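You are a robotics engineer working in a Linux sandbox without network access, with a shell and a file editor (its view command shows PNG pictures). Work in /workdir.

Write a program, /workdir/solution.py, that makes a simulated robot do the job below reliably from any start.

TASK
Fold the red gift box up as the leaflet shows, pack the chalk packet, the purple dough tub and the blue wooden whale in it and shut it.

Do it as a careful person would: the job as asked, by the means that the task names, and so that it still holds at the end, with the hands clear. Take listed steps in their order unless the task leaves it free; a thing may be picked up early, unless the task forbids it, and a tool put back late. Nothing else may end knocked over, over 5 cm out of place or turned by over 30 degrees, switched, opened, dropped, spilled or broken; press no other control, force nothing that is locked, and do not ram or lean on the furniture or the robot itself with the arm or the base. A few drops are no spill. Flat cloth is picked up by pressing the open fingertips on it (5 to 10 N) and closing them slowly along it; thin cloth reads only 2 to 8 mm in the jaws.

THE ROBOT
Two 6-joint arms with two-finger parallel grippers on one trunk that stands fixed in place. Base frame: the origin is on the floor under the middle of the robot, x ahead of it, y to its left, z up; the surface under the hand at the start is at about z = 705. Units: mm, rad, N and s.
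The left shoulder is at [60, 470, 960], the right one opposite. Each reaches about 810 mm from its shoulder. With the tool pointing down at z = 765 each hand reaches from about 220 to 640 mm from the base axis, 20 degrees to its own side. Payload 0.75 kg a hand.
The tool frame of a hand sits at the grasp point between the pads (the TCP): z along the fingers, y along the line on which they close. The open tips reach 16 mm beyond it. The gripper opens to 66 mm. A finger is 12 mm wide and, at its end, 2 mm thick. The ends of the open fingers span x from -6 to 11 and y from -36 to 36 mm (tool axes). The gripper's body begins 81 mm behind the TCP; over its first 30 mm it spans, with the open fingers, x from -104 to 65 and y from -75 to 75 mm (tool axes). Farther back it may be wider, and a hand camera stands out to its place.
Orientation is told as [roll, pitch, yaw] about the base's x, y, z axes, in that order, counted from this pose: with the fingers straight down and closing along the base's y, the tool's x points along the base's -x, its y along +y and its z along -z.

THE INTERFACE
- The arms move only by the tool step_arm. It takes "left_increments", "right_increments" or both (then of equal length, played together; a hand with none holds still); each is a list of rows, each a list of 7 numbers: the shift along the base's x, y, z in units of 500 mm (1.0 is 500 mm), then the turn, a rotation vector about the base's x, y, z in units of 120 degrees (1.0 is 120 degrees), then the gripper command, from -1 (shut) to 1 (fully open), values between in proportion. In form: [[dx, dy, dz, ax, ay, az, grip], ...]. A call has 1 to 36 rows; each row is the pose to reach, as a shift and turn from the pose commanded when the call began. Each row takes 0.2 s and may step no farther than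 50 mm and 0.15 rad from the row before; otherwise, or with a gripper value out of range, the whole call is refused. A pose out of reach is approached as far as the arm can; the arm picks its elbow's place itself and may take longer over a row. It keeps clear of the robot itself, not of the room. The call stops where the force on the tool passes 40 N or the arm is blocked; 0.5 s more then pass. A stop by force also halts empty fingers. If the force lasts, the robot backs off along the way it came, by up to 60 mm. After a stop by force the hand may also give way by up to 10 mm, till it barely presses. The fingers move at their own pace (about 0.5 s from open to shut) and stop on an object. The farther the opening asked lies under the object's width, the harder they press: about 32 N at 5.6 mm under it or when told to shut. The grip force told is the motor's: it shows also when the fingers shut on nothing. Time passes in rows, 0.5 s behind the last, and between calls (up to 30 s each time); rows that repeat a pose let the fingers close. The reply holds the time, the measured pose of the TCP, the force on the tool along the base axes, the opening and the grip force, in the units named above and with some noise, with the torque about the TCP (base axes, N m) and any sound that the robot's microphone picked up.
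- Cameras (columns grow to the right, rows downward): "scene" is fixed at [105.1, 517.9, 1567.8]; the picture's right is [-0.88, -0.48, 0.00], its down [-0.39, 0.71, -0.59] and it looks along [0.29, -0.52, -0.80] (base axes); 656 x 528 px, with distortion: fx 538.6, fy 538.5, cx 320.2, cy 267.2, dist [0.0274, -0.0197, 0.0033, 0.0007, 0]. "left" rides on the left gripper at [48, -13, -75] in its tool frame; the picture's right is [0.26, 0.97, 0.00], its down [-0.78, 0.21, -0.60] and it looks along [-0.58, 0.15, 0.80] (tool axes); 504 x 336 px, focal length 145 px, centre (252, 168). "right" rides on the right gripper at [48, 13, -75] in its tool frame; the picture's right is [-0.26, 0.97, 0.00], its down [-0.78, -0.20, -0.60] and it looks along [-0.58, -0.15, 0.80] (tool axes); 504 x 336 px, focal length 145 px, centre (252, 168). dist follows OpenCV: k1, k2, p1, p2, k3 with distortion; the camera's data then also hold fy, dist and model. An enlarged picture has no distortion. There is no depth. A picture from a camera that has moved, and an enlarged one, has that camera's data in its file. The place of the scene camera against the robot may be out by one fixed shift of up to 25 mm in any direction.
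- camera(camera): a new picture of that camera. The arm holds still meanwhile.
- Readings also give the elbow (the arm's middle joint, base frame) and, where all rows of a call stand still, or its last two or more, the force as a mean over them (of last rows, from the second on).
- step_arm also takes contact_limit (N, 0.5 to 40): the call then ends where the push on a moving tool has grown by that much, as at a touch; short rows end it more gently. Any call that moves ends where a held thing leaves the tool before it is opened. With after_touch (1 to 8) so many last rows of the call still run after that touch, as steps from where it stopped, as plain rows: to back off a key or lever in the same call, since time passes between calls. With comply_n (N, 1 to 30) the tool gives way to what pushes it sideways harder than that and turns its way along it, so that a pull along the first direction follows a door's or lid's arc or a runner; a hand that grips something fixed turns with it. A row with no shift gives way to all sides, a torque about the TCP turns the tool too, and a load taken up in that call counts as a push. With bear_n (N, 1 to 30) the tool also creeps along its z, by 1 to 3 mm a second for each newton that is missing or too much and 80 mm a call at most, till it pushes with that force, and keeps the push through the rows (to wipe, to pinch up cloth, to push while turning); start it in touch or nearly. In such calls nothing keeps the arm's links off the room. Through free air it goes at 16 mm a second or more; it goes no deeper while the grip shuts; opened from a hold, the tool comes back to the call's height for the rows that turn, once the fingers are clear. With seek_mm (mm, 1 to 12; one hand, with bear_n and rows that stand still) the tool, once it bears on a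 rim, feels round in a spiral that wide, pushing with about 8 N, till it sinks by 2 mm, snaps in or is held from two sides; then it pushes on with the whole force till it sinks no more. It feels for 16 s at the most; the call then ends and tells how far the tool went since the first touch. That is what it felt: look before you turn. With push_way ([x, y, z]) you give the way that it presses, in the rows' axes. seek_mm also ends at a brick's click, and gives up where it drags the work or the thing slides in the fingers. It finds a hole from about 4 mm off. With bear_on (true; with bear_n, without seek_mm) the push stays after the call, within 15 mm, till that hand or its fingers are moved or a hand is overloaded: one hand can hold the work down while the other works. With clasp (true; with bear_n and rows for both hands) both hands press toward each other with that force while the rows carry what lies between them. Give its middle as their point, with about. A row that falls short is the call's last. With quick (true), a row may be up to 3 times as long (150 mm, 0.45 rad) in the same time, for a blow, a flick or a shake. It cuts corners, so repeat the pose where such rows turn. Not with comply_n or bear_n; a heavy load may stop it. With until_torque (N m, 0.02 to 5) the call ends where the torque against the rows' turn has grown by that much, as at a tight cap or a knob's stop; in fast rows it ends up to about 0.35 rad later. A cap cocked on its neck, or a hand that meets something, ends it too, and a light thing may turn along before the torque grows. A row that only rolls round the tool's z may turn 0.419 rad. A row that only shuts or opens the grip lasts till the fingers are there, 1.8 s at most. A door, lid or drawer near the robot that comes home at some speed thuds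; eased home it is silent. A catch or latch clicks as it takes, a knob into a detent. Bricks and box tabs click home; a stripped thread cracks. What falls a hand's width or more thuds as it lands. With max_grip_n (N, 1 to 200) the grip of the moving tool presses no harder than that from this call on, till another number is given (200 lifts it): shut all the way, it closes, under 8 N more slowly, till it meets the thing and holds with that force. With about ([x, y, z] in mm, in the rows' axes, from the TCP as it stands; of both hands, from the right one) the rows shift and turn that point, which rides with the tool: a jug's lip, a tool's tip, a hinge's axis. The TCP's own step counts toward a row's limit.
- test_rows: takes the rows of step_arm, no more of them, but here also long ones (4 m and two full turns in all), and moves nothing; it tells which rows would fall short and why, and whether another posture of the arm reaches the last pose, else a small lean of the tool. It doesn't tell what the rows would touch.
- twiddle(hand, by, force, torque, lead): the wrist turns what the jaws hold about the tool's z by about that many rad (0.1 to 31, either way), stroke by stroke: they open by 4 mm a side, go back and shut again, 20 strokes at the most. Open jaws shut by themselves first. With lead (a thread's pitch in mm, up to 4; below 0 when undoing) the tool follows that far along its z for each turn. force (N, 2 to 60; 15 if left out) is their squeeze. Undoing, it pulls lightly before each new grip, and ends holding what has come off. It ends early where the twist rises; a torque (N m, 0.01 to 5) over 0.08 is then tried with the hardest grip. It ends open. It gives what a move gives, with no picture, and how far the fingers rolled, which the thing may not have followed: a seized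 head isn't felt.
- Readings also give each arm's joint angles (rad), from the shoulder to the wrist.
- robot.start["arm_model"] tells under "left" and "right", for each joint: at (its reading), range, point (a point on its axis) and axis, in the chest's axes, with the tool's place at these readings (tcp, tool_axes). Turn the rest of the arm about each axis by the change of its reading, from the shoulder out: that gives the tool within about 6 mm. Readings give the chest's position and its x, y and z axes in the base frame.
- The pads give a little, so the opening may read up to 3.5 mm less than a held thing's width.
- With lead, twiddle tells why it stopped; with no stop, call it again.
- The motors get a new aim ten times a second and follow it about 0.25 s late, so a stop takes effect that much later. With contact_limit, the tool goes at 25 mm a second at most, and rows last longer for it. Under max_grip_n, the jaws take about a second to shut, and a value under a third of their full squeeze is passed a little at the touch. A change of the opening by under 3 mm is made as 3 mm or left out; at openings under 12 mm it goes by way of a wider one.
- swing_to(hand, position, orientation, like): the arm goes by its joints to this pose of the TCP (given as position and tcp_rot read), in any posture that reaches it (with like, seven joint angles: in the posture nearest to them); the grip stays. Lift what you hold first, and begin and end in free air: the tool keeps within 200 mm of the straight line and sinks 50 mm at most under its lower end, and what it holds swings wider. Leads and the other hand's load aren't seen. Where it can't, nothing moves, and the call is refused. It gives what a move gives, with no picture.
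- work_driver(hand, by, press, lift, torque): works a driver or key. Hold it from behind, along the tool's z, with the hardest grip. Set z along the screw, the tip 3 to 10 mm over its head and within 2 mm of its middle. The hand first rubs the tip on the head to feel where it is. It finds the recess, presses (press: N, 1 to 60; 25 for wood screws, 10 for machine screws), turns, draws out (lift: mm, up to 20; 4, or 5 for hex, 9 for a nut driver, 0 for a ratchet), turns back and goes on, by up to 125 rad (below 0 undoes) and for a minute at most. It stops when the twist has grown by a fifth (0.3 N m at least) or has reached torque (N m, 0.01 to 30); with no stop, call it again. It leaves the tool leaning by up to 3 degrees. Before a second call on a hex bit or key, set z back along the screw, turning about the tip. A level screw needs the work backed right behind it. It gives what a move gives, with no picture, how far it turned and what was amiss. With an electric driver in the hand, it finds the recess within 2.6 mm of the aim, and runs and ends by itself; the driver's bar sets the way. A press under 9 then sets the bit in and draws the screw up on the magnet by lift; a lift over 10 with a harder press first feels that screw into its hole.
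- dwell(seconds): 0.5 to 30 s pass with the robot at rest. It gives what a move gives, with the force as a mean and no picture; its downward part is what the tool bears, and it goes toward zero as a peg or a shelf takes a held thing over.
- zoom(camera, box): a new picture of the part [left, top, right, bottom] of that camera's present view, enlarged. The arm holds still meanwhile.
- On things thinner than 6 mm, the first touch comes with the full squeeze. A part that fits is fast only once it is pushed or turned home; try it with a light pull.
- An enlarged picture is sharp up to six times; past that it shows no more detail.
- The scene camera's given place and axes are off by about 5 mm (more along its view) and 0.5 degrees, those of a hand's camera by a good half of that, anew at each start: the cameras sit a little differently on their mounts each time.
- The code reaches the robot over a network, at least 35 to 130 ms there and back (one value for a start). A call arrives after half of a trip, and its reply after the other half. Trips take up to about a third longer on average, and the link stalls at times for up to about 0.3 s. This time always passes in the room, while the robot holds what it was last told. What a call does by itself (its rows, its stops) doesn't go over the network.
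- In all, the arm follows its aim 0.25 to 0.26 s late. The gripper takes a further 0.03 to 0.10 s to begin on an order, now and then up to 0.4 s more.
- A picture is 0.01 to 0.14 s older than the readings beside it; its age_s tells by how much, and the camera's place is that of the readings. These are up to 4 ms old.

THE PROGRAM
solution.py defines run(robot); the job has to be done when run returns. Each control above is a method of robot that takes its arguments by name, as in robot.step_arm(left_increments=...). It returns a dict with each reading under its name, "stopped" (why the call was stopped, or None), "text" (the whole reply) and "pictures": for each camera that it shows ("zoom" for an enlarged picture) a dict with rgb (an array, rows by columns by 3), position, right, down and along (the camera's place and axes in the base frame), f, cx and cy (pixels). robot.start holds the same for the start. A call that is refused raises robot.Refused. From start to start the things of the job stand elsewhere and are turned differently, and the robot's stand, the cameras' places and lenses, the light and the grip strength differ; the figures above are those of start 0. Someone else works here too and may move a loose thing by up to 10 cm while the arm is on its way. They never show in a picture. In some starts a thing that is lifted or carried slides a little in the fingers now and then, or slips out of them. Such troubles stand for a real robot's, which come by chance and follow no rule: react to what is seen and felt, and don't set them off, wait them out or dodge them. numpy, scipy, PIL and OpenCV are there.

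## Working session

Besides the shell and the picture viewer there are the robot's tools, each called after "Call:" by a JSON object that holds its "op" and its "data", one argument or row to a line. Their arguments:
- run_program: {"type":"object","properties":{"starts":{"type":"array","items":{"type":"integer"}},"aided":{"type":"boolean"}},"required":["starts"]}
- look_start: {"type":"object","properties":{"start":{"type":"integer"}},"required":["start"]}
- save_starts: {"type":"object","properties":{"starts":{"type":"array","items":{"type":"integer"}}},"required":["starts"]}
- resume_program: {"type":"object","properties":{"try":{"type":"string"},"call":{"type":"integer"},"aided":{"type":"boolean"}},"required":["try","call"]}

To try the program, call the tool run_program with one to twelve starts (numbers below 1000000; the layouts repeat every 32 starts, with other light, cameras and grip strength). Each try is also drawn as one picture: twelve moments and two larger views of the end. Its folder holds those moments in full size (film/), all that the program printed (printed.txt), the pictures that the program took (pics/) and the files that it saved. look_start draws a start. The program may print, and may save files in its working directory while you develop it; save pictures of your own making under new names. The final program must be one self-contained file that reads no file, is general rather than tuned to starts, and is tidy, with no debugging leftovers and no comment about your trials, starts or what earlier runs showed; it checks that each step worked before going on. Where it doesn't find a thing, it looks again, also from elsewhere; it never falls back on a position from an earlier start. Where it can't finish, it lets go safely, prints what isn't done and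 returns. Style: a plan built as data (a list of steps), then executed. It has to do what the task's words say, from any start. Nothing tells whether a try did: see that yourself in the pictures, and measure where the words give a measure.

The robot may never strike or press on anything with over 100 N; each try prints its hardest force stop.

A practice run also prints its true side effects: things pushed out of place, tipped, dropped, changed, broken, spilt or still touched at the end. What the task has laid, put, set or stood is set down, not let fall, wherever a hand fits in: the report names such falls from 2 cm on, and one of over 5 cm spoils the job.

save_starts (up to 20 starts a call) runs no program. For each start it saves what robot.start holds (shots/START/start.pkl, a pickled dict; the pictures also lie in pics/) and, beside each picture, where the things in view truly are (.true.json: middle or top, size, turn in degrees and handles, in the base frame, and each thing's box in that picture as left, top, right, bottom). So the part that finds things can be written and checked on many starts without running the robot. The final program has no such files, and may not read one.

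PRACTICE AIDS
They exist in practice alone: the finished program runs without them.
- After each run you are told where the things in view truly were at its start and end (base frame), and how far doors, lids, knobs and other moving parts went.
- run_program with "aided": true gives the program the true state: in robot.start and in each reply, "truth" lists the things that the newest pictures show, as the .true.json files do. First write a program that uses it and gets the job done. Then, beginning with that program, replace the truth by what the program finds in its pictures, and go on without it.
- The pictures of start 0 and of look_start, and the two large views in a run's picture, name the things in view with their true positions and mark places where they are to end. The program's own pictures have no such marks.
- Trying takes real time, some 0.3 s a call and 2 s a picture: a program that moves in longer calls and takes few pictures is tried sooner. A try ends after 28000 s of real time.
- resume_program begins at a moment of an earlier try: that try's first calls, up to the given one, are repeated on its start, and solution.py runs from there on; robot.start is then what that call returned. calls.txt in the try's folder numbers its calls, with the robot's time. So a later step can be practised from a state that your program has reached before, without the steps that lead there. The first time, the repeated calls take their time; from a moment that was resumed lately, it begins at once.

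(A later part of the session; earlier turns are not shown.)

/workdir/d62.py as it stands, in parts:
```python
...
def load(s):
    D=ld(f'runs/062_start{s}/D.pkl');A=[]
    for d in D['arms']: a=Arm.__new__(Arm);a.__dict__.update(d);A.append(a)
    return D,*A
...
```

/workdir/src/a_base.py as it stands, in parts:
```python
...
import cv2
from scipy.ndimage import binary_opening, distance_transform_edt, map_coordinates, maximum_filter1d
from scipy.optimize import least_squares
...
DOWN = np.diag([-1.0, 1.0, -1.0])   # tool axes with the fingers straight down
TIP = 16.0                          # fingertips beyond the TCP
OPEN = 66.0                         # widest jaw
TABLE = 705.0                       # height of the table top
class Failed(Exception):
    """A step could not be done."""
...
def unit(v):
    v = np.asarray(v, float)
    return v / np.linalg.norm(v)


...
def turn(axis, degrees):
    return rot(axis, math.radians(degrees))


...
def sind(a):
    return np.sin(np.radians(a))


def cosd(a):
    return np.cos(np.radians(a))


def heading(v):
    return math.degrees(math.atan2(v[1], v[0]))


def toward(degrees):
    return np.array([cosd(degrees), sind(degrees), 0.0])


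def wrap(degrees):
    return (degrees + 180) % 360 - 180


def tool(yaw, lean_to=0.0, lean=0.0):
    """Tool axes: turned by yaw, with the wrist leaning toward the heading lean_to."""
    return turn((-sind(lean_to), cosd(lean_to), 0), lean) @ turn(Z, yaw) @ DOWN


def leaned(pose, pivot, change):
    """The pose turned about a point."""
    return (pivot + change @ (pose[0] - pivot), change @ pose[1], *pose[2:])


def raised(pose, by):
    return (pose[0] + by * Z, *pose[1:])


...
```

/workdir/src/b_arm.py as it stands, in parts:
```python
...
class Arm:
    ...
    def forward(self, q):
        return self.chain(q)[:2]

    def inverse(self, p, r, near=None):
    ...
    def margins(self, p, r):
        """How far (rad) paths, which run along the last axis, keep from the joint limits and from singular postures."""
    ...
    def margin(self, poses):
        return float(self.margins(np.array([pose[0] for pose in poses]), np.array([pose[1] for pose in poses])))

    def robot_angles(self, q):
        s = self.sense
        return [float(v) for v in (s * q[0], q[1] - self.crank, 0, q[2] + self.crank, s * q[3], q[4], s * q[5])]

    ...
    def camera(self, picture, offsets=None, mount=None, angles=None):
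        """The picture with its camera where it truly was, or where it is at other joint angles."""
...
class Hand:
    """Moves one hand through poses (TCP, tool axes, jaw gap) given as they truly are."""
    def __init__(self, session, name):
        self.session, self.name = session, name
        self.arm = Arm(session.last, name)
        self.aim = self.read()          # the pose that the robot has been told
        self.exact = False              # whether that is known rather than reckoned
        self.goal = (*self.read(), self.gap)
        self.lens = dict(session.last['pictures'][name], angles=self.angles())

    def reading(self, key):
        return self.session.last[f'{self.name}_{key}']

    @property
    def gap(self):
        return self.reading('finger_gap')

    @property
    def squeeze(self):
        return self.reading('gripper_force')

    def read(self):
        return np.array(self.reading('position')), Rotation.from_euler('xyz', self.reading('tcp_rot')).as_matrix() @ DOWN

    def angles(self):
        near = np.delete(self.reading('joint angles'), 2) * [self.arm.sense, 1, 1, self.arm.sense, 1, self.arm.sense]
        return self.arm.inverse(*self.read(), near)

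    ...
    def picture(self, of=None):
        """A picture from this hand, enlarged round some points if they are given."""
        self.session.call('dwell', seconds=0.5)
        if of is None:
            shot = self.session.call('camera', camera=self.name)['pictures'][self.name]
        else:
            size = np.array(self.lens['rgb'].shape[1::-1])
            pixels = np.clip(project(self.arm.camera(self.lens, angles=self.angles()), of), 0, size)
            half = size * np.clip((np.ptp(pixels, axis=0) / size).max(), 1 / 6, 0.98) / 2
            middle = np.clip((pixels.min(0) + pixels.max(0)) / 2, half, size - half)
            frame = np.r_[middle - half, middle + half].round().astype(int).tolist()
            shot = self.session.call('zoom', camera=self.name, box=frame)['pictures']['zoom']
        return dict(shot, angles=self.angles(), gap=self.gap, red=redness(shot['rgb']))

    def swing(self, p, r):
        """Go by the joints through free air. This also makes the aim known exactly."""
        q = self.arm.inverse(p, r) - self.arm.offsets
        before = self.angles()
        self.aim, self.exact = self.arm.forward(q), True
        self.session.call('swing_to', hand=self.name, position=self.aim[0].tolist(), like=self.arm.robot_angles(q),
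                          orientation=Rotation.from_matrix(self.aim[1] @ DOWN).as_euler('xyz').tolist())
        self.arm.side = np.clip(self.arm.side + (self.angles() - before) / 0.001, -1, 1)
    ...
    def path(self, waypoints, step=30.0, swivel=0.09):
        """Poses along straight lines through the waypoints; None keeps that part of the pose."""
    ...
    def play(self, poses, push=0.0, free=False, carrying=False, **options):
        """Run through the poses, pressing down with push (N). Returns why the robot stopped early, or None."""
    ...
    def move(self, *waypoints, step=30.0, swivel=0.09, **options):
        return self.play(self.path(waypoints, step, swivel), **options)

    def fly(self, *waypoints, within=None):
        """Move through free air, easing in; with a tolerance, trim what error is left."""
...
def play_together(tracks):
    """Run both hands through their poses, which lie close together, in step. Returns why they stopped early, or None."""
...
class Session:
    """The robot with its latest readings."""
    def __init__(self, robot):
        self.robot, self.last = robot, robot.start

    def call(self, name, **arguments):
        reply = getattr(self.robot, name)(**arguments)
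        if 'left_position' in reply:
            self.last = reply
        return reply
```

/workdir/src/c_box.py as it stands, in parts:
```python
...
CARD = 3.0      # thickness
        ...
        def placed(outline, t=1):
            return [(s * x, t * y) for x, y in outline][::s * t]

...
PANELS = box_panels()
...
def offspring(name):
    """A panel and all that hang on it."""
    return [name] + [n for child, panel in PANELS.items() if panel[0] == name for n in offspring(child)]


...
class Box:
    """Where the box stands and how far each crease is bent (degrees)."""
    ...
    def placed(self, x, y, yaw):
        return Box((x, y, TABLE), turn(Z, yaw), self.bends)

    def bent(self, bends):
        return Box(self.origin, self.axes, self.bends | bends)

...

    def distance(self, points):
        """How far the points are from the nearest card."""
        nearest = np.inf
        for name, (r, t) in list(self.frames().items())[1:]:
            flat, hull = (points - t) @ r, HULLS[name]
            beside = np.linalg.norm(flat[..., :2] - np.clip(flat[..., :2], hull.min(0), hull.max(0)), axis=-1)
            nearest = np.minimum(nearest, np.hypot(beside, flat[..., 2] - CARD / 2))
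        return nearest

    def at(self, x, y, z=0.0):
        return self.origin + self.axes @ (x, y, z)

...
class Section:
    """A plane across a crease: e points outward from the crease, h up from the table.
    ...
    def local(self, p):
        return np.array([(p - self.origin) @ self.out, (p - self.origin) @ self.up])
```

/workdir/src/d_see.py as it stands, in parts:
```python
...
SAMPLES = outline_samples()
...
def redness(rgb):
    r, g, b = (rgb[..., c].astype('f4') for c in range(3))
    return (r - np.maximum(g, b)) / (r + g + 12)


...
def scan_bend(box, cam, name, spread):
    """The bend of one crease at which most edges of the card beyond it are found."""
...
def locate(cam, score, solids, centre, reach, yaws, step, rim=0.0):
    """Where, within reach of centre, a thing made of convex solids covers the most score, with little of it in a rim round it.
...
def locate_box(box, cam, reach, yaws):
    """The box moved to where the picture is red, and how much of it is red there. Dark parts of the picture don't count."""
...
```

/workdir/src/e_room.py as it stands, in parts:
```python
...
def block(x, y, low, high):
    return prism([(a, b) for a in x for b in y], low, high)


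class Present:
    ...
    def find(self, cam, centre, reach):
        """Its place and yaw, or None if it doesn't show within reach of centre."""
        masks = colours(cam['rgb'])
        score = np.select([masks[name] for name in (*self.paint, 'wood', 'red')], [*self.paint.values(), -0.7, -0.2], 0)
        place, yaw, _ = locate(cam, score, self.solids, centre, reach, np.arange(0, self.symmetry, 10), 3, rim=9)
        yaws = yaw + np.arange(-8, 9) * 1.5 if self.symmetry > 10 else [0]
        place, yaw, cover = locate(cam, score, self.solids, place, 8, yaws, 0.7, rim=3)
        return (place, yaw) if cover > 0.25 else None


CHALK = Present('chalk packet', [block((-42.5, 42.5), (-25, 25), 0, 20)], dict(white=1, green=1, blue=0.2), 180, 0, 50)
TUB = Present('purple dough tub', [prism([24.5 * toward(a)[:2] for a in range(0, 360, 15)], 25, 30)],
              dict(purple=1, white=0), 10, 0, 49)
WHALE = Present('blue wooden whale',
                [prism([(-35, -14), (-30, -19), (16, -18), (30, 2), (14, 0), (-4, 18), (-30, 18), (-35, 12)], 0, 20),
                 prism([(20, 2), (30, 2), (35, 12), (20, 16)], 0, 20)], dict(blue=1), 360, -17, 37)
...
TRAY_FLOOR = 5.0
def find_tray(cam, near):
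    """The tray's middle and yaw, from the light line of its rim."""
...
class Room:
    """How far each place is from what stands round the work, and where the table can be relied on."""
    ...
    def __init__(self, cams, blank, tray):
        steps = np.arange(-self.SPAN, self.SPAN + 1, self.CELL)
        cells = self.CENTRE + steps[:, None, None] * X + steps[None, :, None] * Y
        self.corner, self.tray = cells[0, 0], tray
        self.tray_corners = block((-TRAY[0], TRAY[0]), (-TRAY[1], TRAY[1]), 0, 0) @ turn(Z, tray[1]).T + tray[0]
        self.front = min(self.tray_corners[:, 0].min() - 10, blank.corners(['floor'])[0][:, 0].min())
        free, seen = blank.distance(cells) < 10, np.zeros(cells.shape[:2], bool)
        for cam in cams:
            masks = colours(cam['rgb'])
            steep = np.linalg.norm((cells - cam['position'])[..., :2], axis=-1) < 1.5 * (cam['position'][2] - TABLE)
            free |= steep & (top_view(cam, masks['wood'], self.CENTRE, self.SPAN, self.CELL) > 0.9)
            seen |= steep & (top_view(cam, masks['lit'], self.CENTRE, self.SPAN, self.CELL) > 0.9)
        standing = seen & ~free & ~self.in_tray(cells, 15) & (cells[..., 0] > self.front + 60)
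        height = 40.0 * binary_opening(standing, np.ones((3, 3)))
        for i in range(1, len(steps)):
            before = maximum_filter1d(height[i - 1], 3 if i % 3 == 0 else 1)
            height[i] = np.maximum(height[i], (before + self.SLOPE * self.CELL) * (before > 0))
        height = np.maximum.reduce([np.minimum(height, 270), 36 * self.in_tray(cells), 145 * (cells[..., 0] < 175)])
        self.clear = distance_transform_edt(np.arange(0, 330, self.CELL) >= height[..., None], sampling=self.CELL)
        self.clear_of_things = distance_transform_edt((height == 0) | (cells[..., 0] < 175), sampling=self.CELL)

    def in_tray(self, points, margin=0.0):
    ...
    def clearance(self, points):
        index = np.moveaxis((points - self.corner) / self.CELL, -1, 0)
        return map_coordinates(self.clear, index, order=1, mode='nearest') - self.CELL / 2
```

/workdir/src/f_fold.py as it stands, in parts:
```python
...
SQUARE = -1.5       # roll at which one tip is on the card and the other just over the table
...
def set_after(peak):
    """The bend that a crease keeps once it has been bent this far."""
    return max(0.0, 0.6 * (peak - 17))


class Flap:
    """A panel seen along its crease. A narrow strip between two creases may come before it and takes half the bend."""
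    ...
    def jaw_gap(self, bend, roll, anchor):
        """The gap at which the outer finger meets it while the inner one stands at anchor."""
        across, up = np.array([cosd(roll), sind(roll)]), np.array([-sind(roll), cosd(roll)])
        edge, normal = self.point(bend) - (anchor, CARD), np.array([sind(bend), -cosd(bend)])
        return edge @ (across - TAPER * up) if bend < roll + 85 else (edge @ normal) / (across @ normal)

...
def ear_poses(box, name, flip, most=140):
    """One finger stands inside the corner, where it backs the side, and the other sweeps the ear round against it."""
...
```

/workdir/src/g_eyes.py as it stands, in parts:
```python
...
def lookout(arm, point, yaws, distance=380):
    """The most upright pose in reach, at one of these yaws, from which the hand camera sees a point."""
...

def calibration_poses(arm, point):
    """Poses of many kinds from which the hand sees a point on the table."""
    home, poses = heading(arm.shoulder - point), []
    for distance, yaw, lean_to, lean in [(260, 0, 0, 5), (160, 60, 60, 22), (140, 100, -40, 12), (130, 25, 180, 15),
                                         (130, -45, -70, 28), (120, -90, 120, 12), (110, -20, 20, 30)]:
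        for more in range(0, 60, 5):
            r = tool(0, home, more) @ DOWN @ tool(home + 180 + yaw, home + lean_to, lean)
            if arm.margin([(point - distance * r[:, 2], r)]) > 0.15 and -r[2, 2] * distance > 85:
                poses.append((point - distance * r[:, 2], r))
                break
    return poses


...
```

```bash
cd /workdir && for n in 039 041 042 045 046; do echo "== $n"; sed 's/  */ /g; s/\[ /[/g' runs/${n}_start21/log.txt | grep -v "^ F\|open\|plant" | sed -E 's/ (lbe|rbe)=[-0-9~]+//g; s/F \[[^]]*\]//' | cut -c1-170 | tail -22; done; sed 's/  */ /g' runs/048_start21/log.txt | head -6 | cut -c1-200;  sed 's/  */ /g' runs/058_start21/log.txt | cut -c1-230
```

```text
== 039
 call 156 step_arm None ["left joints allow a turn about the tool's z of: [2.793, -3.142]"]
look 158 0.33 [14.1 -1.2 -0. ] 0.1 rs=77~2 ls=72~2 rfe=74~6 lfe=69~2 wt=3~7 iw=11~7 | iw=11 lfe=69 ls=72 rfe=74 rs=77 wt=2 @440,384,707 y180 t0
 pinch wall top -6.3 [70.5 47. ] margin 0.44
 call 159 step_arm None ["left joints allow a turn about the tool's z of: [2.793, -3.142]"]
 call 160 step_arm None ["left joints allow a turn about the tool's z of: [2.793, -3.142]"]
 call 161 step_arm None ["left joints allow a turn about the tool's z of: [2.793, -3.142]"]
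 call 162 step_arm None ["left joints allow a turn about the tool's z of: [2.793, -3.142]"]
 call 164 step_arm None ["left joints allow a turn about the tool's z of: [4.014, -1.92]"]
 end t371 165 A [-4.3 5.4] B [30.4 42.8] g 51.0 7.4  iw=62 lfe=69 ls=72 rfe=74 rs=77 wt=11 @442,384,706 y180 t0
 call 166 step_arm None ["left joints allow a turn about the tool's z of: [4.014, -1.92]"]
 call 167 step_arm None ["left joints allow a turn about the tool's z of: [3.84, -2.094]"]
== mark 167 
 call 168 step_arm None ["left joints allow a turn about the tool's z of: [2.967, -3.142]"]
look 170 0.37 [13.6 -1.1 -0.1] 0.1 rs=77~2 ls=72~2 rfe=74~6 lfe=69~2 wt=5~6 iw=29~7 | iw=29 lfe=69 ls=72 rfe=74 rs=77 wt=4 @436,388,707 y179 t0
 pinch wall top -12.8 [80. 34.6] margin 0.53
 call 171 step_arm None ["left joints allow a turn about the tool's z of: [2.793, -3.142]"]
 call 172 step_arm None ["left joints allow a turn about the tool's z of: [2.793, -3.142]"]
 call 174 step_arm None ["left joints allow a turn about the tool's z of: [3.84, -2.094]"]
 end t388 175 A [-11.3 5.4] B [22. 28.5] g 40.6 0.0  iw=75 lfe=69 ls=72 rfe=74 rs=77 wt=16 @437,388,707 y179 t0
 call 176 step_arm None ["left joints allow a turn about the tool's z of: [3.84, -2.094]"]
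 call 177 step_arm None ["left joints allow a turn about the tool's z of: [3.665, -2.269]"]
== mark 177 
== 041
look 231 0.70 [12.2 -1.1 -1.2] -0.2 rs=78~2 ls=75~1 rfe=75~6 lfe=70~2 wt=10~4 iw=21~4 fw=-1~10 | iw=21 lfe=69 ls=75 rfe=75 rs=77 wt=10 @447,305,707 y-178 t0
 pinch left side -30 [95. 12.5] margin 0.28
 end t506 236 A [-29. 5.4] B [4.8 13.1] g 34.7 7.6  iw=21 lfe=69 ls=92 rfe=75 rs=77 wt=10 @447,305,706 y-178 t0
look 241 0.67 [13.9 1.1 -0.2] -0.1 rs=79~1 ls=93~3 rfe=74~6 lfe=69~2 wt=11~4 iw=21~3 fw=-1~2 | iw=21 lfe=69 ls=89 rfe=75 rs=77 wt=11 @445,305,707 y-178 t0
 pinch right side -30 [95. 12.5] margin 0.58
 end t522 244 A [-31.1 4. ] B [3.4 11.5] g 35.3 8.0  iw=21 lfe=69 ls=89 rfe=75 rs=92 wt=11 @446,304,706 y-178 t0
== mark 246 nudged
look 249 0.47 [13.3 -1.4 -0.5] -0.1 rs=84~5 ls=90~2 rfe=75~5 lfe=69~2 wt=11~3 iw=21~3 fw=0~2 | iw=21 lfe=69 ls=89 rfe=75 rs=82 wt=11 @454,304,706 y-179 t0
 p t533 252 A [113.7 22.1] B [170.7 55. ] g 65.8 0.1  iw=21 lfe=69 ls=89 rfe=75 rs=82 wt=10 @454,303,707 y-179 t0
 p t540 254 A [-0.4 71.6] B [61.7 94.3] g 66.1 0.1  iw=23 lfe=69 ls=89 rfe=75 rs=82 wt=12 @454,287,707 y-178 t0
 p t544 256 A [-17.6 61.4] B [44.6 39. ] g 66.1 0.0  iw=23 lfe=69 ls=89 rfe=75 rs=82 wt=12 @454,287,707 y-178 t0
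 p t545 258 A [-24.6 59.6] B [18.5 42.2] g 46.5 0.1  iw=23 lfe=69 ls=89 rfe=75 rs=82 wt=12 @454,287,707 y-178 t0
 p t547 260 A [-49.2 56.5] B [-6.1 39. ] g 46.5 0.1  iw=23 lfe=69 ls=89 rfe=75 rs=82 wt=12 @454,287,707 y-178 t0
 p t548 262 A [-55.5 52.1] B [-12.1 35.5] g 46.5 0.1  iw=23 lfe=69 ls=89 rfe=75 rs=82 wt=12 @454,287,707 y-178 t0
 p t550 264 A [-62.5 41.2] B [-20. 32.1] g 43.4 0.0  iw=23 lfe=69 ls=89 rfe=75 rs=82 wt=12 @454,287,707 y-178 t0
 p t552 266 A [-56.1 29. ] B [-23.7 27.4] g 32.5 0.0  iw=23 lfe=69 ls=89 rfe=75 rs=82 wt=12 @454,287,707 y-178 t0
 p t553 268 A [-49.5 20.5] B [-25.1 20.5] g 24.4 0.1  iw=23 lfe=69 ls=89 rfe=75 rs=82 wt=12 @454,287,707 y-178 t0
 p t554 270 A [-39.7 13.6] B [-23.7 13.6] g 16.0 0.0  iw=23 lfe=69 ls=89 rfe=75 rs=82 wt=12 @454,287,707 y-178 t0
 p t555 272 A [-34.5 12. ] B [-24.4 12. ] g 10.1 0.0  iw=23 lfe=69 ls=89 rfe=75 rs=82 wt=12 @454,287,707 y-178 t0
 p t557 274 A [-30.3 12.3] B [-30.3 12.3] g 0.0 17.7  iw=23 lfe=69 ls=89 rfe=75 rs=82 wt=12 @454,287,707 y-178 t0
== mark 274 squeezed
 p t558 276 A [-52.5 12.8] B [-7.7 12.8] g 44.8 0.2  iw=23 lfe=69 ls=89 rfe=75 rs=82 wt=12 @454,287,707 y-178 t0
== 042
look 215 0.68 [12.4 -0.3 -1.1] -0.2 rs=78~2 ls=77~1 rfe=76~6 lfe=76~2 wt=46~3 iw=33~3 fw=48~10 | fw=48 iw=33 lfe=76 ls=77 rfe=76 rs=77 wt=46 @426,364,706 y-180 t0
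 pinch left side -30 [95. 12.5] margin 0.38
 end t493 220 A [-31. 5.5] B [4.5 13.7] g 36.4 8.4  fw=46 iw=33 lfe=88 ls=92 rfe=75 rs=77 wt=46 @424,364,706 y-180 t0
look 225 0.60 [13.5 1.1 -0.5] -0.1 rs=80~1 ls=91~3 rfe=75~6 lfe=84~2 wt=46~3 iw=33~3 fw=50~4 | fw=46 iw=33 lfe=84 ls=88 rfe=75 rs=77 wt=46 @419,363,706 y-179 t0
 pinch right side -30 [95. 12.5] margin 0.62
 end t509 228 A [-30.3 3.7] B [3.9 11.1] g 35.0 7.3  fw=45 iw=33 lfe=84 ls=88 rfe=88 rs=92 wt=46 @419,363,706 y-179 t0
== mark 230 nudged
look 233 0.63 [13.1 -1.7 -1. ] -0.2 rs=84~3 ls=87~2 rfe=78~5 lfe=84~2 wt=46~2 iw=32~2 fw=44~1 | fw=45 iw=33 lfe=84 ls=87 rfe=79 rs=82 wt=46 @428,362,706 y-180 t0
 p t521 237 A [20.6 81.9] B [77.8 115.1] g 66.1 0.1  fw=45 iw=34 lfe=84 ls=87 rfe=78 rs=82 wt=46 @428,362,706 y-180 t0
 p t523 239 A [2.5 72.5] B [64.2 95.3] g 65.8 0.0  fw=50 iw=40 lfe=84 ls=87 rfe=79 rs=80 wt=56 @427,360,706 y-180 t0
 p t527 241 A [-18.3 65.5] B [43.9 43.1] g 66.1 0.1  fw=62 iw=43 lfe=86 ls=86 rfe=90 rs=80 wt=60 @428,358,706 y180 t0
 p t528 243 A [-22.4 62. ] B [19.9 45. ] g 45.6 0.1  fw=64 iw=47 lfe=86 ls=86 rfe=96 rs=83 wt=61 @428,358,706 y180 t0
 p t531 245 A [-46.2 58.1] B [-3.6 40.9] g 45.9 0.5  fw=73 iw=46 lfe=87 ls=86 rfe=102 rs=86 wt=62 @429,346,706 y-180 t0
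 p t532 247 A [-52.2 55.4] B [-9. 39.] g 46.2 1.5  fw=78 iw=47 lfe=88 ls=86 rfe=108 rs=88 wt=62 @429,344,706 y-180 t0
 p t533 249 A [-60.2 43.8] B [-19.9 35.2] g 41.2 0.2  fw=82 iw=53 lfe=89 ls=88 rfe=89 rs=88 wt=68 @431,336,706 y-180 t0
 p t535 251 A [-58. 32.2] B [-23.4 30.4] g 34.7 0.8  fw=86 iw=60 lfe=89 ls=89 rfe=89 rs=89 wt=77 @431,334,706 y-179 t0
 p t537 253 A [-50.2 22.6] B [-25.8 22.7] g 24.4 1.4  fw=89 iw=66 lfe=90 ls=89 rfe=90 rs=89 wt=90 @431,334,706 y-179 t0
 p t539 255 A [-47.1 22.4] B [-28.3 22.3] g 18.8 13.8  fw=89 iw=75 lfe=90 ls=89 rfe=90 rs=89 wt=88 @431,332,706 y-180 t0
 p t540 257 A [-47. 22.4] B [-28.5 22.3] g 18.5 17.4  fw=89 iw=76 lfe=90 ls=89 rfe=90 rs=89 wt=88 @431,332,706 y-180 t0
 p t541 259 A [-46.9 22.4] B [-28.4 22.3] g 18.5 18.0  fw=89 iw=76 lfe=90 ls=89 rfe=90 rs=89 wt=88 @431,332,706 y-180 t0
== mark 259 squeezed
 p t543 261 A [-51.9 12.8] B [-7.1 13.1] g 44.8 1.0  fw=85 iw=56 lfe=89 ls=89 rfe=89 rs=89 wt=73 @429,351,706 y-179 t0
== 045
look 233 0.63 [13. -2.9 -0.9] -0.3 rs=83~3 ls=87~2 rfe=77~5 lfe=85~2 wt=46~2 iw=33~2 fw=42~2 | fw=45 iw=33 lfe=84 ls=87 rfe=79 rs=82 wt=46 @428,362,706 y-180 t0
 p t522 237 A [20.8 81.8] B [78.2 114.7] g 66.1 0.1  fw=45 iw=34 lfe=84 ls=87 rfe=78 rs=82 wt=46 @428,362,706 y180 t0
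 p t524 238 A [1.9 72.4] B [63.7 95.1] g 65.8 0.0  fw=50 iw=40 lfe=85 ls=87 rfe=79 rs=80 wt=56 @427,361,707 y-180 t0
 p t528 239 A [-17.6 64.7] B [44.5 41.9] g 66.1 0.1  fw=61 iw=44 lfe=86 ls=86 rfe=92 rs=80 wt=61 @427,358,706 y-180 t0
 p t529 240 A [-22.2 61.6] B [21. 44.2] g 46.5 0.3  fw=64 iw=47 lfe=86 ls=86 rfe=98 rs=84 wt=62 @429,357,706 y-180 t0
 p t531 241 A [-46.1 58.5] B [-2.7 41. ] g 46.8 1.3  fw=72 iw=46 lfe=87 ls=86 rfe=104 rs=86 wt=62 @429,345,706 y-180 t0
 p t533 242 A [-51. 55.] B [-9.5 39. ] g 44.5 1.8  fw=75 iw=48 lfe=88 ls=87 rfe=105 rs=88 wt=62 @430,340,706 y-180 t0
 p t535 243 A [-58.8 43.7] B [-18.3 35.1] g 41.4 0.1  fw=81 iw=53 lfe=89 ls=89 rfe=89 rs=89 wt=68 @432,336,706 y-180 t0
 p t536 244 A [-57.2 31.8] B [-20.9 29.9] g 36.4 0.2  fw=85 iw=65 lfe=89 ls=90 rfe=89 rs=89 wt=72 @431,336,706 y-180 t0
== mark 244 hooked
 p t538 245 A [-55.5 21.2] B [-19.1 21.1] g 36.4 0.5  fw=87 iw=63 lfe=89 ls=90 rfe=89 rs=89 wt=82 @431,337,706 y-180 t0
 p t540 246 A [-47.6 13. ] B [-17.6 13.1] g 30.0 0.9  fw=88 iw=66 lfe=90 ls=90 rfe=90 rs=89 wt=89 @431,341,707 y180 t0
 p t541 247 A [-44.2 11.6] B [-20.7 11.6] g 23.5 8.4  fw=89 iw=71 lfe=90 ls=90 rfe=90 rs=89 wt=91 @431,338,706 y180 t0
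 p t543 248 A [-42.5 11.3] B [-21.5 11.2] g 21.0 12.9  fw=89 iw=80 lfe=90 ls=90 rfe=90 rs=89 wt=85 @432,337,706 y180 t0
== mark 248 low
 p t544 250 A [-41.1 11.2] B [-22.1 11.1] g 19.0 18.4  fw=89 iw=86 lfe=90 ls=90 rfe=90 rs=89 wt=81 @432,337,706 y180 t0
== mark 250 squeezed
 p t546 251 A [-38.3 9.3] B [-20.5 11.7] g 17.9 15.3  fw=90 iw=98 lfe=90 ls=90 rfe=91 rs=88 wt=72 @432,337,706 y180 t0
 p t547 252 A [-34. 8.7] B [-25.6 8.7] g 8.4 22.0  fw=90 iw=108 lfe=90 ls=89 rfe=90 rs=88 wt=72 @432,334,707 y-180 t0
== mark 252 rolled
 p t549 254 A [-45.2 4.9] B [-15. 4.9] g 30.2 0.0  fw=90 iw=104 lfe=90 ls=89 rfe=90 rs=88 wt=74 @432,334,707 y-180 t0
== mark 254 done
== 046
 call 262 step_arm None ['heard: click, click']
 p t557 262 A [-5.5 56.8] B [-5.5 56.8] g 0.0 15.8  fw=90 iw=98 ls=89 rfe=90 rs=89 wt=81 @432,334,707 y-180 t0
 call 263 step_arm None ['left_mean force: [-2.15, 0.14, 14.82]', 'right_mean force: [-0.04, 0.2, -0.26]']
 p t560 263 A [-5.6 56.8] B [-5.6 56.8] g 0.0 16.3  fw=90 iw=98 ls=89 rfe=90 rs=89 wt=81 @432,334,707 y-180 t0
 call 264 step_arm None ['left_mean force: [-6.5, -0.28, 30.09]', 'right_mean force: [0.07, 0.06, -0.08]']
 p t562 264 A [-5.7 56.3] B [-5.7 56.3] g 0.0 16.0  fw=90 iw=89 ls=89 rfe=90 rs=89 wt=91 @432,334,707 y-180 t0
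 up t563 266 A [-3.5 65.9] B [-3.5 65.9] g 0.0 15.9  fw=89 iw=89 ls=89 rfe=90 rs=89 wt=91 @432,335,707 y-180 t0
 p t566 269 A [-5.1 59.2] B [-5.1 59.2] g 0.0 16.0  fw=89 iw=89 ls=89 rfe=90 rs=89 wt=91 @432,335,707 y-180 t0
 p t568 270 A [-4.3 56. ] B [-4.3 56. ] g 0.0 15.7  fw=90 iw=89 ls=89 rfe=90 rs=89 wt=91 @432,335,707 y-180 t0
 call 271 step_arm None ['left_mean force: [-5.49, 1.64, 15.49]', 'right_mean force: [-0.16, -0.04, 0.05]']
 p t570 271 A [-5. 55.7] B [-5. 55.7] g 0.0 15.9  fw=90 iw=89 ls=89 rfe=90 rs=89 wt=91 @432,335,707 y-180 t0
 call 272 step_arm None ['left_mean force: [-11.19, 2.33, 30.7]', 'right_mean force: [0.07, -0.08, -0.18]']
 p t572 272 A [-5.3 55.6] B [-5.3 55.6] g 0.0 15.9  fw=90 iw=88 ls=89 rfe=91 rs=89 wt=91 @432,334,706 y-180 t0
 up t573 273 A [-5.1 68.4] B [-5.1 68.4] g 0.0 16.1  fw=89 iw=89 ls=89 rfe=90 rs=89 wt=90 @432,334,706 y-180 t0
 p t577 276 A [-3.2 56.8] B [-3.2 56.8] g 0.0 15.7  fw=89 iw=89 ls=89 rfe=90 rs=89 wt=90 @432,334,706 y-180 t0
 p t579 277 A [-4.4 56.2] B [-4.4 56.2] g 0.0 15.9  fw=90 iw=89 ls=89 rfe=90 rs=89 wt=90 @433,334,706 y-180 t0
 call 278 step_arm None ['left_mean force: [-4.68, 0.78, 15.4]', 'right_mean force: [0.11, 0.07, -0.09]']
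 p t581 278 A [-4.4 56.1] B [-4.4 56.1] g 0.0 16.0  fw=90 iw=89 ls=89 rfe=90 rs=89 wt=90 @433,334,706 y-180 t0
 call 279 step_arm None ['left_mean force: [-10.48, 1.83, 30.19]', 'right_mean force: [-0.07, -0.06, -0.19]']
 p t583 279 A [-5.5 56.2] B [-5.5 56.2] g 0.0 15.9  fw=90 iw=89 ls=89 rfe=90 rs=89 wt=91 @434,334,706 y180 t0
 up t584 280 A [-3.7 59.2] B [-3.7 59.2] g 0.0 15.8  fw=89 iw=89 ls=89 rfe=90 rs=89 wt=91 @434,334,707 y180 t0
== mark 282 done
look 314 0.72 [13.6 2.3 -2.5] -0.1 rlw=72~10 | fw=89 iw=89 lbe=68 ls=89 rbe=76 rlw=72 rs=89 wt=90 @446,339,707 y-174 t0
 down t657 316 [460.9 328.2 708.8] g 66.1 0.2 F [-4. 2. 13.] fw=89 iw=89 lbe=68 ls=89 rbe=76 rlw=72 rs=89 wt=90 @447,339,706 y-174 t0
 dragged t660 317 [424.7 370.1 709.5] g 65.5 0.0 F [ 4. -5. 12.] fw=89 iw=89 lbe=68 ls=89 rbe=76 rlw=71 rs=89 wt=90 @417,379,706 y-174 t0
look 321 0.66 [13.7 0.6 0.6] -0.4 rlw=77~3 | lbe=68 ls=89 rbe=76 rlw=71 rs=89 wt=90 @414,382,706 y-174 t0
 pinch left lid wing -19.2 [57.4 38.9] margin 0.09
 F [ 1. 1. 16.]
F 0.5133215227640957 [3.3 2.5 2.5 2.7 3.2 3.5 3.1 2.3]
8.4 23.0
485 [ -4. 0. 144.5 87.9] [0.5 1.2 0.8] [-0.7 -2.8 -9.7] 8.7 bw=22 fw=90 iw=90 lbe=98 llw=96 ls=89 l=12 lf=96 rlw=98 rs=89 wt=90 @413,288,707 y-178 t1 fw[411 364 708] bw[415 211 707] l[417 164 725] lf[421 45 805]
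487 [ -6. 0.1 112.3 125.3] [0.4 2.8 0.4] [ 1.3 -2.4 -8.3] 9.0 bw=37 fw=90 iw=90 lbe=98 llw=96 ls=89 l=12 lf=96 rlw=98 rs=89 wt=90 @414,271,707 y-178 t0 fw[411 347 707] bw[417 194 706] l[419 153 737] lf[423 60 845]
489 [ -6. 0.5 58.8 155.7] [-0.3 2.4 0.1] [ 2.3 -2.7 -9.7] 9.0 bw=60 fw=90 iw=90 lbe=98 llw=96 ls=89 l=11 lf=96 rlw=98 rs=89 wt=90 @414,234,707 y-178 t0 fw[411 311 707] bw[417 158 707] l[418 132 751] lf[419 87 887]
491 [ -6. 0.8 4.1 163.4] [-0.1 2.3 -0. ] [ 1.6 -0.7 -2.7] 9.0 bw=84 fw=90 iw=90 lbe=98 llw=96 ls=89 l=10 lf=96 rlw=98 rs=89 wt=90 @415,198,707 y-178 t0 fw[412 275 707] bw[418 121 707] l[418 116 758] lf[419 124 900]
493 [ -6. 1. -47.2 152.9] [ 0.3 4.3 -0.5] [ 4.4 -2.7 -3. ] 9.0 bw=90 fw=90 iw=90 lbe=98 llw=96 ls=89 l=27 lf=96 rlw=98 rs=89 wt=90 @416,170,707 y-178 t0 fw[414 247 707] bw[419 93 706] l[419 94 757] lf[417 159 885]
== mark 493 raised
bw=45 fw=90 iw=90 llw=96 ls=89 l=13 lf=96 rlw=98 rs=89 wt=90 @417,167,706 y-178 t0
bw=45 fw=89 iw=90 llw=96 ls=89 l=13 lf=96 rlw=98 rs=89 wt=89 @416,167,706 y-178 t0
== mark 501 free
```

```bash
cd /workdir && python3 - <<'E'
p='src/a_base.py';s=open(p).read()
s=s.replace("from scipy.ndimage import binary_opening, distance_transform_edt, map_coordinates, maximum_filter1d","from scipy.ndimage import binary_opening, distance_transform_edt, grey_erosion, map_coordinates, maximum_filter1d")
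s=s.replace('''def raised(pose, by):
    return (pose[0] + by * Z, *pose[1:])
''','''def shifted(pose, by):
    return (pose[0] + by, *pose[1:])


def raised(pose, by):
    return shifted(pose, by * Z)


def jaws(pose, gap):
    return (*pose[:2], gap)


def fingertips(pose):
    return pose[0] + TIP * pose[1][:, 2]
''')
open(p,'w').write(s)
p='src/b_arm.py';s=open(p).read()
s=s.replace('''    def robot_angles(self, q):''','''    def pulled_in(self, pose):
        """The pose, moved level toward the shoulder if the arm would have to stretch for it."""
        d = pose[0] - self.hand * pose[1][:, 2] - self.shoulder
        excess = math.hypot(d[0], d[1]) - math.sqrt(max(0, (self.upper + self.fore - 12) ** 2 - d[2] ** 2))
        return shifted(pose, -max(0, excess) * toward(heading(d)))

    def robot_angles(self, q):''')
s=s.replace('''        self.lens = dict(session.last['pictures'][name], angles=self.angles())
''','''        self.lens = dict(session.last['pictures'][name], angles=self.angles())
''')
s=s.replace('''        return dict(shot, angles=self.angles(), gap=self.gap, red=redness(shot['rgb']))

    def swing(self, p, r):
        """Go by the joints through free air. This also makes the aim known exactly."""
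        q = self.arm.inverse(p, r) - self.arm.offsets
''','''        return dict(shot, angles=self.angles(), gap=self.gap, red=redness(shot['rgb']))

    def view(self, of=None):
        return self.arm.camera(self.picture(of))

    def swing(self, pose):
        """Go by the joints through free air. This also makes the aim known exactly."""
        q = self.arm.inverse(*pose[:2]) - self.arm.offsets
''')
s=s.replace('''        self.robot, self.last = robot, robot.start

    def call(self, name, **arguments):
        reply = getattr(self.robot, name)(**arguments)
        if 'left_position' in reply:
            self.last = reply
        return reply
''','''        self.robot, self.last, self.clicks = robot, robot.start, 0

    def call(self, name, **arguments):
        try:
            reply = getattr(self.robot, name)(**arguments)
        except self.robot.Refused as why:
            raise Failed(f'the robot refused a move ({why})') from why
        if 'left_position' in reply:
            self.last = reply
        self.clicks += sum(line.count('click') for line in reply['text'].splitlines() if line.startswith('heard'))
        return reply
''')
open(p,'w').write(s)
p='src/g_eyes.py';s=open(p).read()
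a=s.index('EYE =');b=s.index('def calibration_poses')
s=s[:a]+'''def lookout(hand, point, yaws, distance):
    """The most upright pose from which the hand camera sees a point past the fingers, with its rows along y turned by a yaw."""
    arm, lens = hand.arm, hand.lens
    tcp, axes = arm.forward(lens['angles'])
    eye = (lens['position'] - tcp + distance * unit(lens['along'] - 0.53 * lens['down'])) @ axes
    twist, home = 90 - heading(lens['right'] @ axes), heading(arm.shoulder - point)
    for lean in range(0, 70, 5):
        poses = [(point - r @ eye, r) for r in (tool(yaw - twist, home, lean) for yaw in yaws)]
        best = max(poses, key=lambda pose: arm.margin([pose]))
        if arm.margin([best]) > 0.2:
            return best
    raise Failed('a place to look at is out of reach')


'''+s[b:]
open(p,'w').write(s)
p='src/c_box.py';s=open(p).read()
s=s.replace('''    def distance(self, points):''','''    @property
    def top(self):
        return np.vstack(self.corners())[:, 2].max()

    def distance(self, points):''')
open(p,'w').write(s)
p='src/e_room.py';s=open(p).read()
s=s.replace("        self.clear_of_things = distance_transform_edt((height == 0) | (cells[..., 0] < 175), sampling=self.CELL)\n","")
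s=s.replace('''        place, yaw, _ = locate(cam, score, self.solids, centre, reach, np.arange(0, self.symmetry, 10), 3, rim=9)
''','''        place, yaw, apart = locate(cam, score, self.solids, centre, reach, np.arange(0, self.symmetry, 10), 3, rim=9)
''')
s=s.replace("if cover > 0.25 else None","if min(apart, cover) > 0.25 else None")
open(p,'w').write(s)
E
cat > src/h_place.py <<'E'
# ---------------------------------------------------------------- where the box must stand for a step

def both_sides(points):
    return np.array([(x, side * y, z) for x, y, z in points for side in (1, -1)], float)


# Points on the outside of an open hand, in tool axes.
FINGERS = both_sides([(2, 36, 16), (15, 55, -30), (-15, 55, -30)])
BODY = both_sides([(0, 62, -55), (18, 76, -72), (-18, 76, -72), (0, 76, -98), (0, 30, -72), (64, 28, -71), (64, 28, -93),
                   (-75, 24, -95), (-115, 24, -95), (-115, 24, -135), (35, 35, -200), (-35, 35, -200)])


def on_hand(points, p, r):
    return p[..., None, :] + points @ np.swapaxes(r, -1, -2)


def stacked(poses):
    return np.array([pose[0] for pose in poses]), np.array([pose[1] for pose in poses])


def ease_of(hand, room, p, r):
    """How easily a hand follows paths that run along the last axis: 0 is at the limit of its reach or room, 1 is at ease."""
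    on_table = np.where(p[..., 2] < TABLE + 30, p[..., 0] - room.front, np.inf).min(-1)
    clear = room.clearance(on_hand(np.vstack([FINGERS, BODY]), p, r)).min((-1, -2))
    return np.min([hand.arm.margins(p, r) / 0.2, clear / 25, on_table / 20], 0)


class Places:
    """A grid of places (x, y, yaw) to which the box could be moved, with the one where it stands."""

    STRIDE = np.array([20, 20, 15])

    def __init__(self, box, room, may_turn):
        self.box, self.room = box, room
        here = np.array([*box.origin[:2], box.yaw])
        low = np.minimum(np.ceil(((230, -60) - here[:2]) / self.STRIDE[:2]), 0).astype(int)
        high = np.maximum(((600, 620) - here[:2]) // self.STRIDE[:2], 0).astype(int)
        grid = np.mgrid[low[0]:high[0] + 1, low[1]:high[1] + 1, :24 if may_turn else 1]
        self.shape = grid.shape[1:]
        self.all = here + grid.reshape(3, -1).T * self.STRIDE
        self.here = np.ravel_multi_index((*-low, 0), self.shape)
        self.turns = Rotation.from_euler('z', self.all[:, 2:] - box.yaw, degrees=True).as_matrix()

    def carried(self, points, which):
        """Where points that go with the box would be at these places."""
        origins = np.c_[self.all[which, :2], np.full(len(which), self.box.origin[2])]
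        return (points - self.box.origin) @ np.swapaxes(self.turns[which], 1, 2) + origins[:, None]

    def ease(self, tracks, which):
        """How easily the hands follow their tracks, which go with the box, at these places."""
        eases = []
        for hand, poses in tracks.items():
            p, r = stacked(poses[:-1:max(1, len(poses) // 5)] + poses[-1:])
            eases.append(np.minimum(ease_of(hand, self.room, self.carried(p, which), self.turns[which, None] @ r),
                                    self.box.distance(on_hand(BODY, p, r)).min() / 8))
        return np.min(eases, 0)

    def crowding(self):
        """How badly the box comes up against other things, or hangs over the table's edge, at each place."""
        which, frames = np.arange(len(self.all)), self.box.frames()
        outline = np.vstack([SAMPLES[name][0][::9] @ frames[name][0].T + frames[name][1] for name in PANELS])
        middles = self.carried(np.array([self.box.origin, self.box.at(0, 90)]), which)
        return (np.maximum(0, 18 - self.room.clearance(self.carried(outline, which))).sum(1) / 10
                + np.maximum(0, self.room.front + 70 - middles[..., 0].min(1)) / 3)

    def costs(self, toll):
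        """The cost of the cheapest way to each place, given the toll for passing each."""
        lengths = np.linalg.norm(np.mgrid[-1:2, -1:2, -1:2], axis=0)
        cost = np.full(self.shape, np.inf)
        cost.flat[self.here] = 0
        for _ in range(60):
            nearest = grey_erosion(cost, structure=-lengths, mode=('nearest', 'nearest', 'wrap'))
            cost = np.minimum(cost, nearest + toll.reshape(self.shape))
        return cost.ravel()

    def route(self, cost, to):
        """The cheapest way from here to a place, as a list of places."""
        route = [to]
        while route[0] != self.here:
            apart = self.all - self.all[route[0]]
            apart = np.c_[apart[:, :2], wrap(apart[:, 2])] / self.STRIDE
            near = np.flatnonzero((np.abs(apart).max(1) < 1.5) & (cost < cost[route[0]]))
            route.insert(0, near[np.argmin(cost[near] + np.linalg.norm(apart[near], axis=1))])
        return route


def find_route(box, room, handles, may_turn, wants):
    """A way for the box to a place where one of the first wanted sets of tracks is easy, and those after it too if possible.

    The handles are the ways to take hold of it."""
    places = Places(box, room, may_turn)
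    crowding = places.crowding()
    toll = np.where(crowding < crowding[places.here] + 10, crowding, np.inf)
    which = np.flatnonzero(np.isfinite(toll))
    held = np.max([places.ease(tracks, which) for tracks in handles], 0)
    toll[which] += np.where(held > min(0.3, held[which == places.here][0] - 0.1), 3 * np.maximum(0, 1 - held), np.inf)
    cost = places.costs(toll)
    which = np.flatnonzero(np.isfinite(cost))
    worth, lasting = -cost[which] / 60 - crowding[which] / 4, 1.0
    for index, ways in enumerate(wants):
        ease = np.max([places.ease(tracks, which) for tracks in ways], 0)
        if index == 0:
            worth += 12 * np.minimum(ease, 0.6) + 3 * np.minimum(ease, 1.3)
        else:
            lasting = np.minimum(lasting, np.clip(ease - 0.4, 0, 0.8))
            worth += 0.5 * lasting
        keep = np.argsort(-worth)[:500]
        which, worth, lasting = which[keep], worth[keep], np.broadcast_to(lasting, ease.shape)[keep]
    return places.all[places.route(cost, which[0])]

E
cat > src/i_skills.py <<'E'
# ---------------------------------------------------------------- the steps of folding

class Step:
    """A step of the plan. It has several variants; for each, tracks gives the poses of the hands that it needs."""

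    variants, tries = (1, -1), 4

    def tracks(self, job, variant):
        return {job.left: self.poses(job.box, variant)}

    def ways(self, job):
        return [self.tracks(job, variant) for variant in self.variants]

    def will_do(self, job):
        """Whether the work can go on although the last try has not quite got there."""
        return False


class Bend(Step):
    """A step that is done once a panel is seen to stay at its goal."""

    def __init__(self, panel, goal, slack=10):
        self.panel, self.goal, self.slack = panel, goal, slack
        self.name = f'fold the {panel}'

    def bend(self, box):
        return box.bends[self.panel] + (box.bends['inner wall'] if self.panel == 'wall top' else 0)

    def done(self, job):
        return self.bend(job.box) >= self.goal

    def will_do(self, job):
        return self.bend(job.box) >= self.goal - self.slack


def plant(hand, pose, grip, aside=np.zeros(3)):
    """Set the fingertips down on the card."""
    if hand.fly(raised(shifted(pose, aside), 68), raised(pose, 4), within=1.2):
        raise Failed('the hand met something on its way down')
    hand.play([raised(pose, h) for h in (2, 0.5, 0, 0, 0, 0)], [0, 0, 0, 5, 11, 14], max_grip_n=grip)


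def bear(hand, poses, force):
    """Run through the poses while pressing the card to the table."""
    return hand.play(poses, force - 3, bear_n=force, push_way=[0, 0, -1])


def let_spring_back(hand, section):
    """Ease the jaws open round a flap and lift them off it."""
    p, r = hand.pose()
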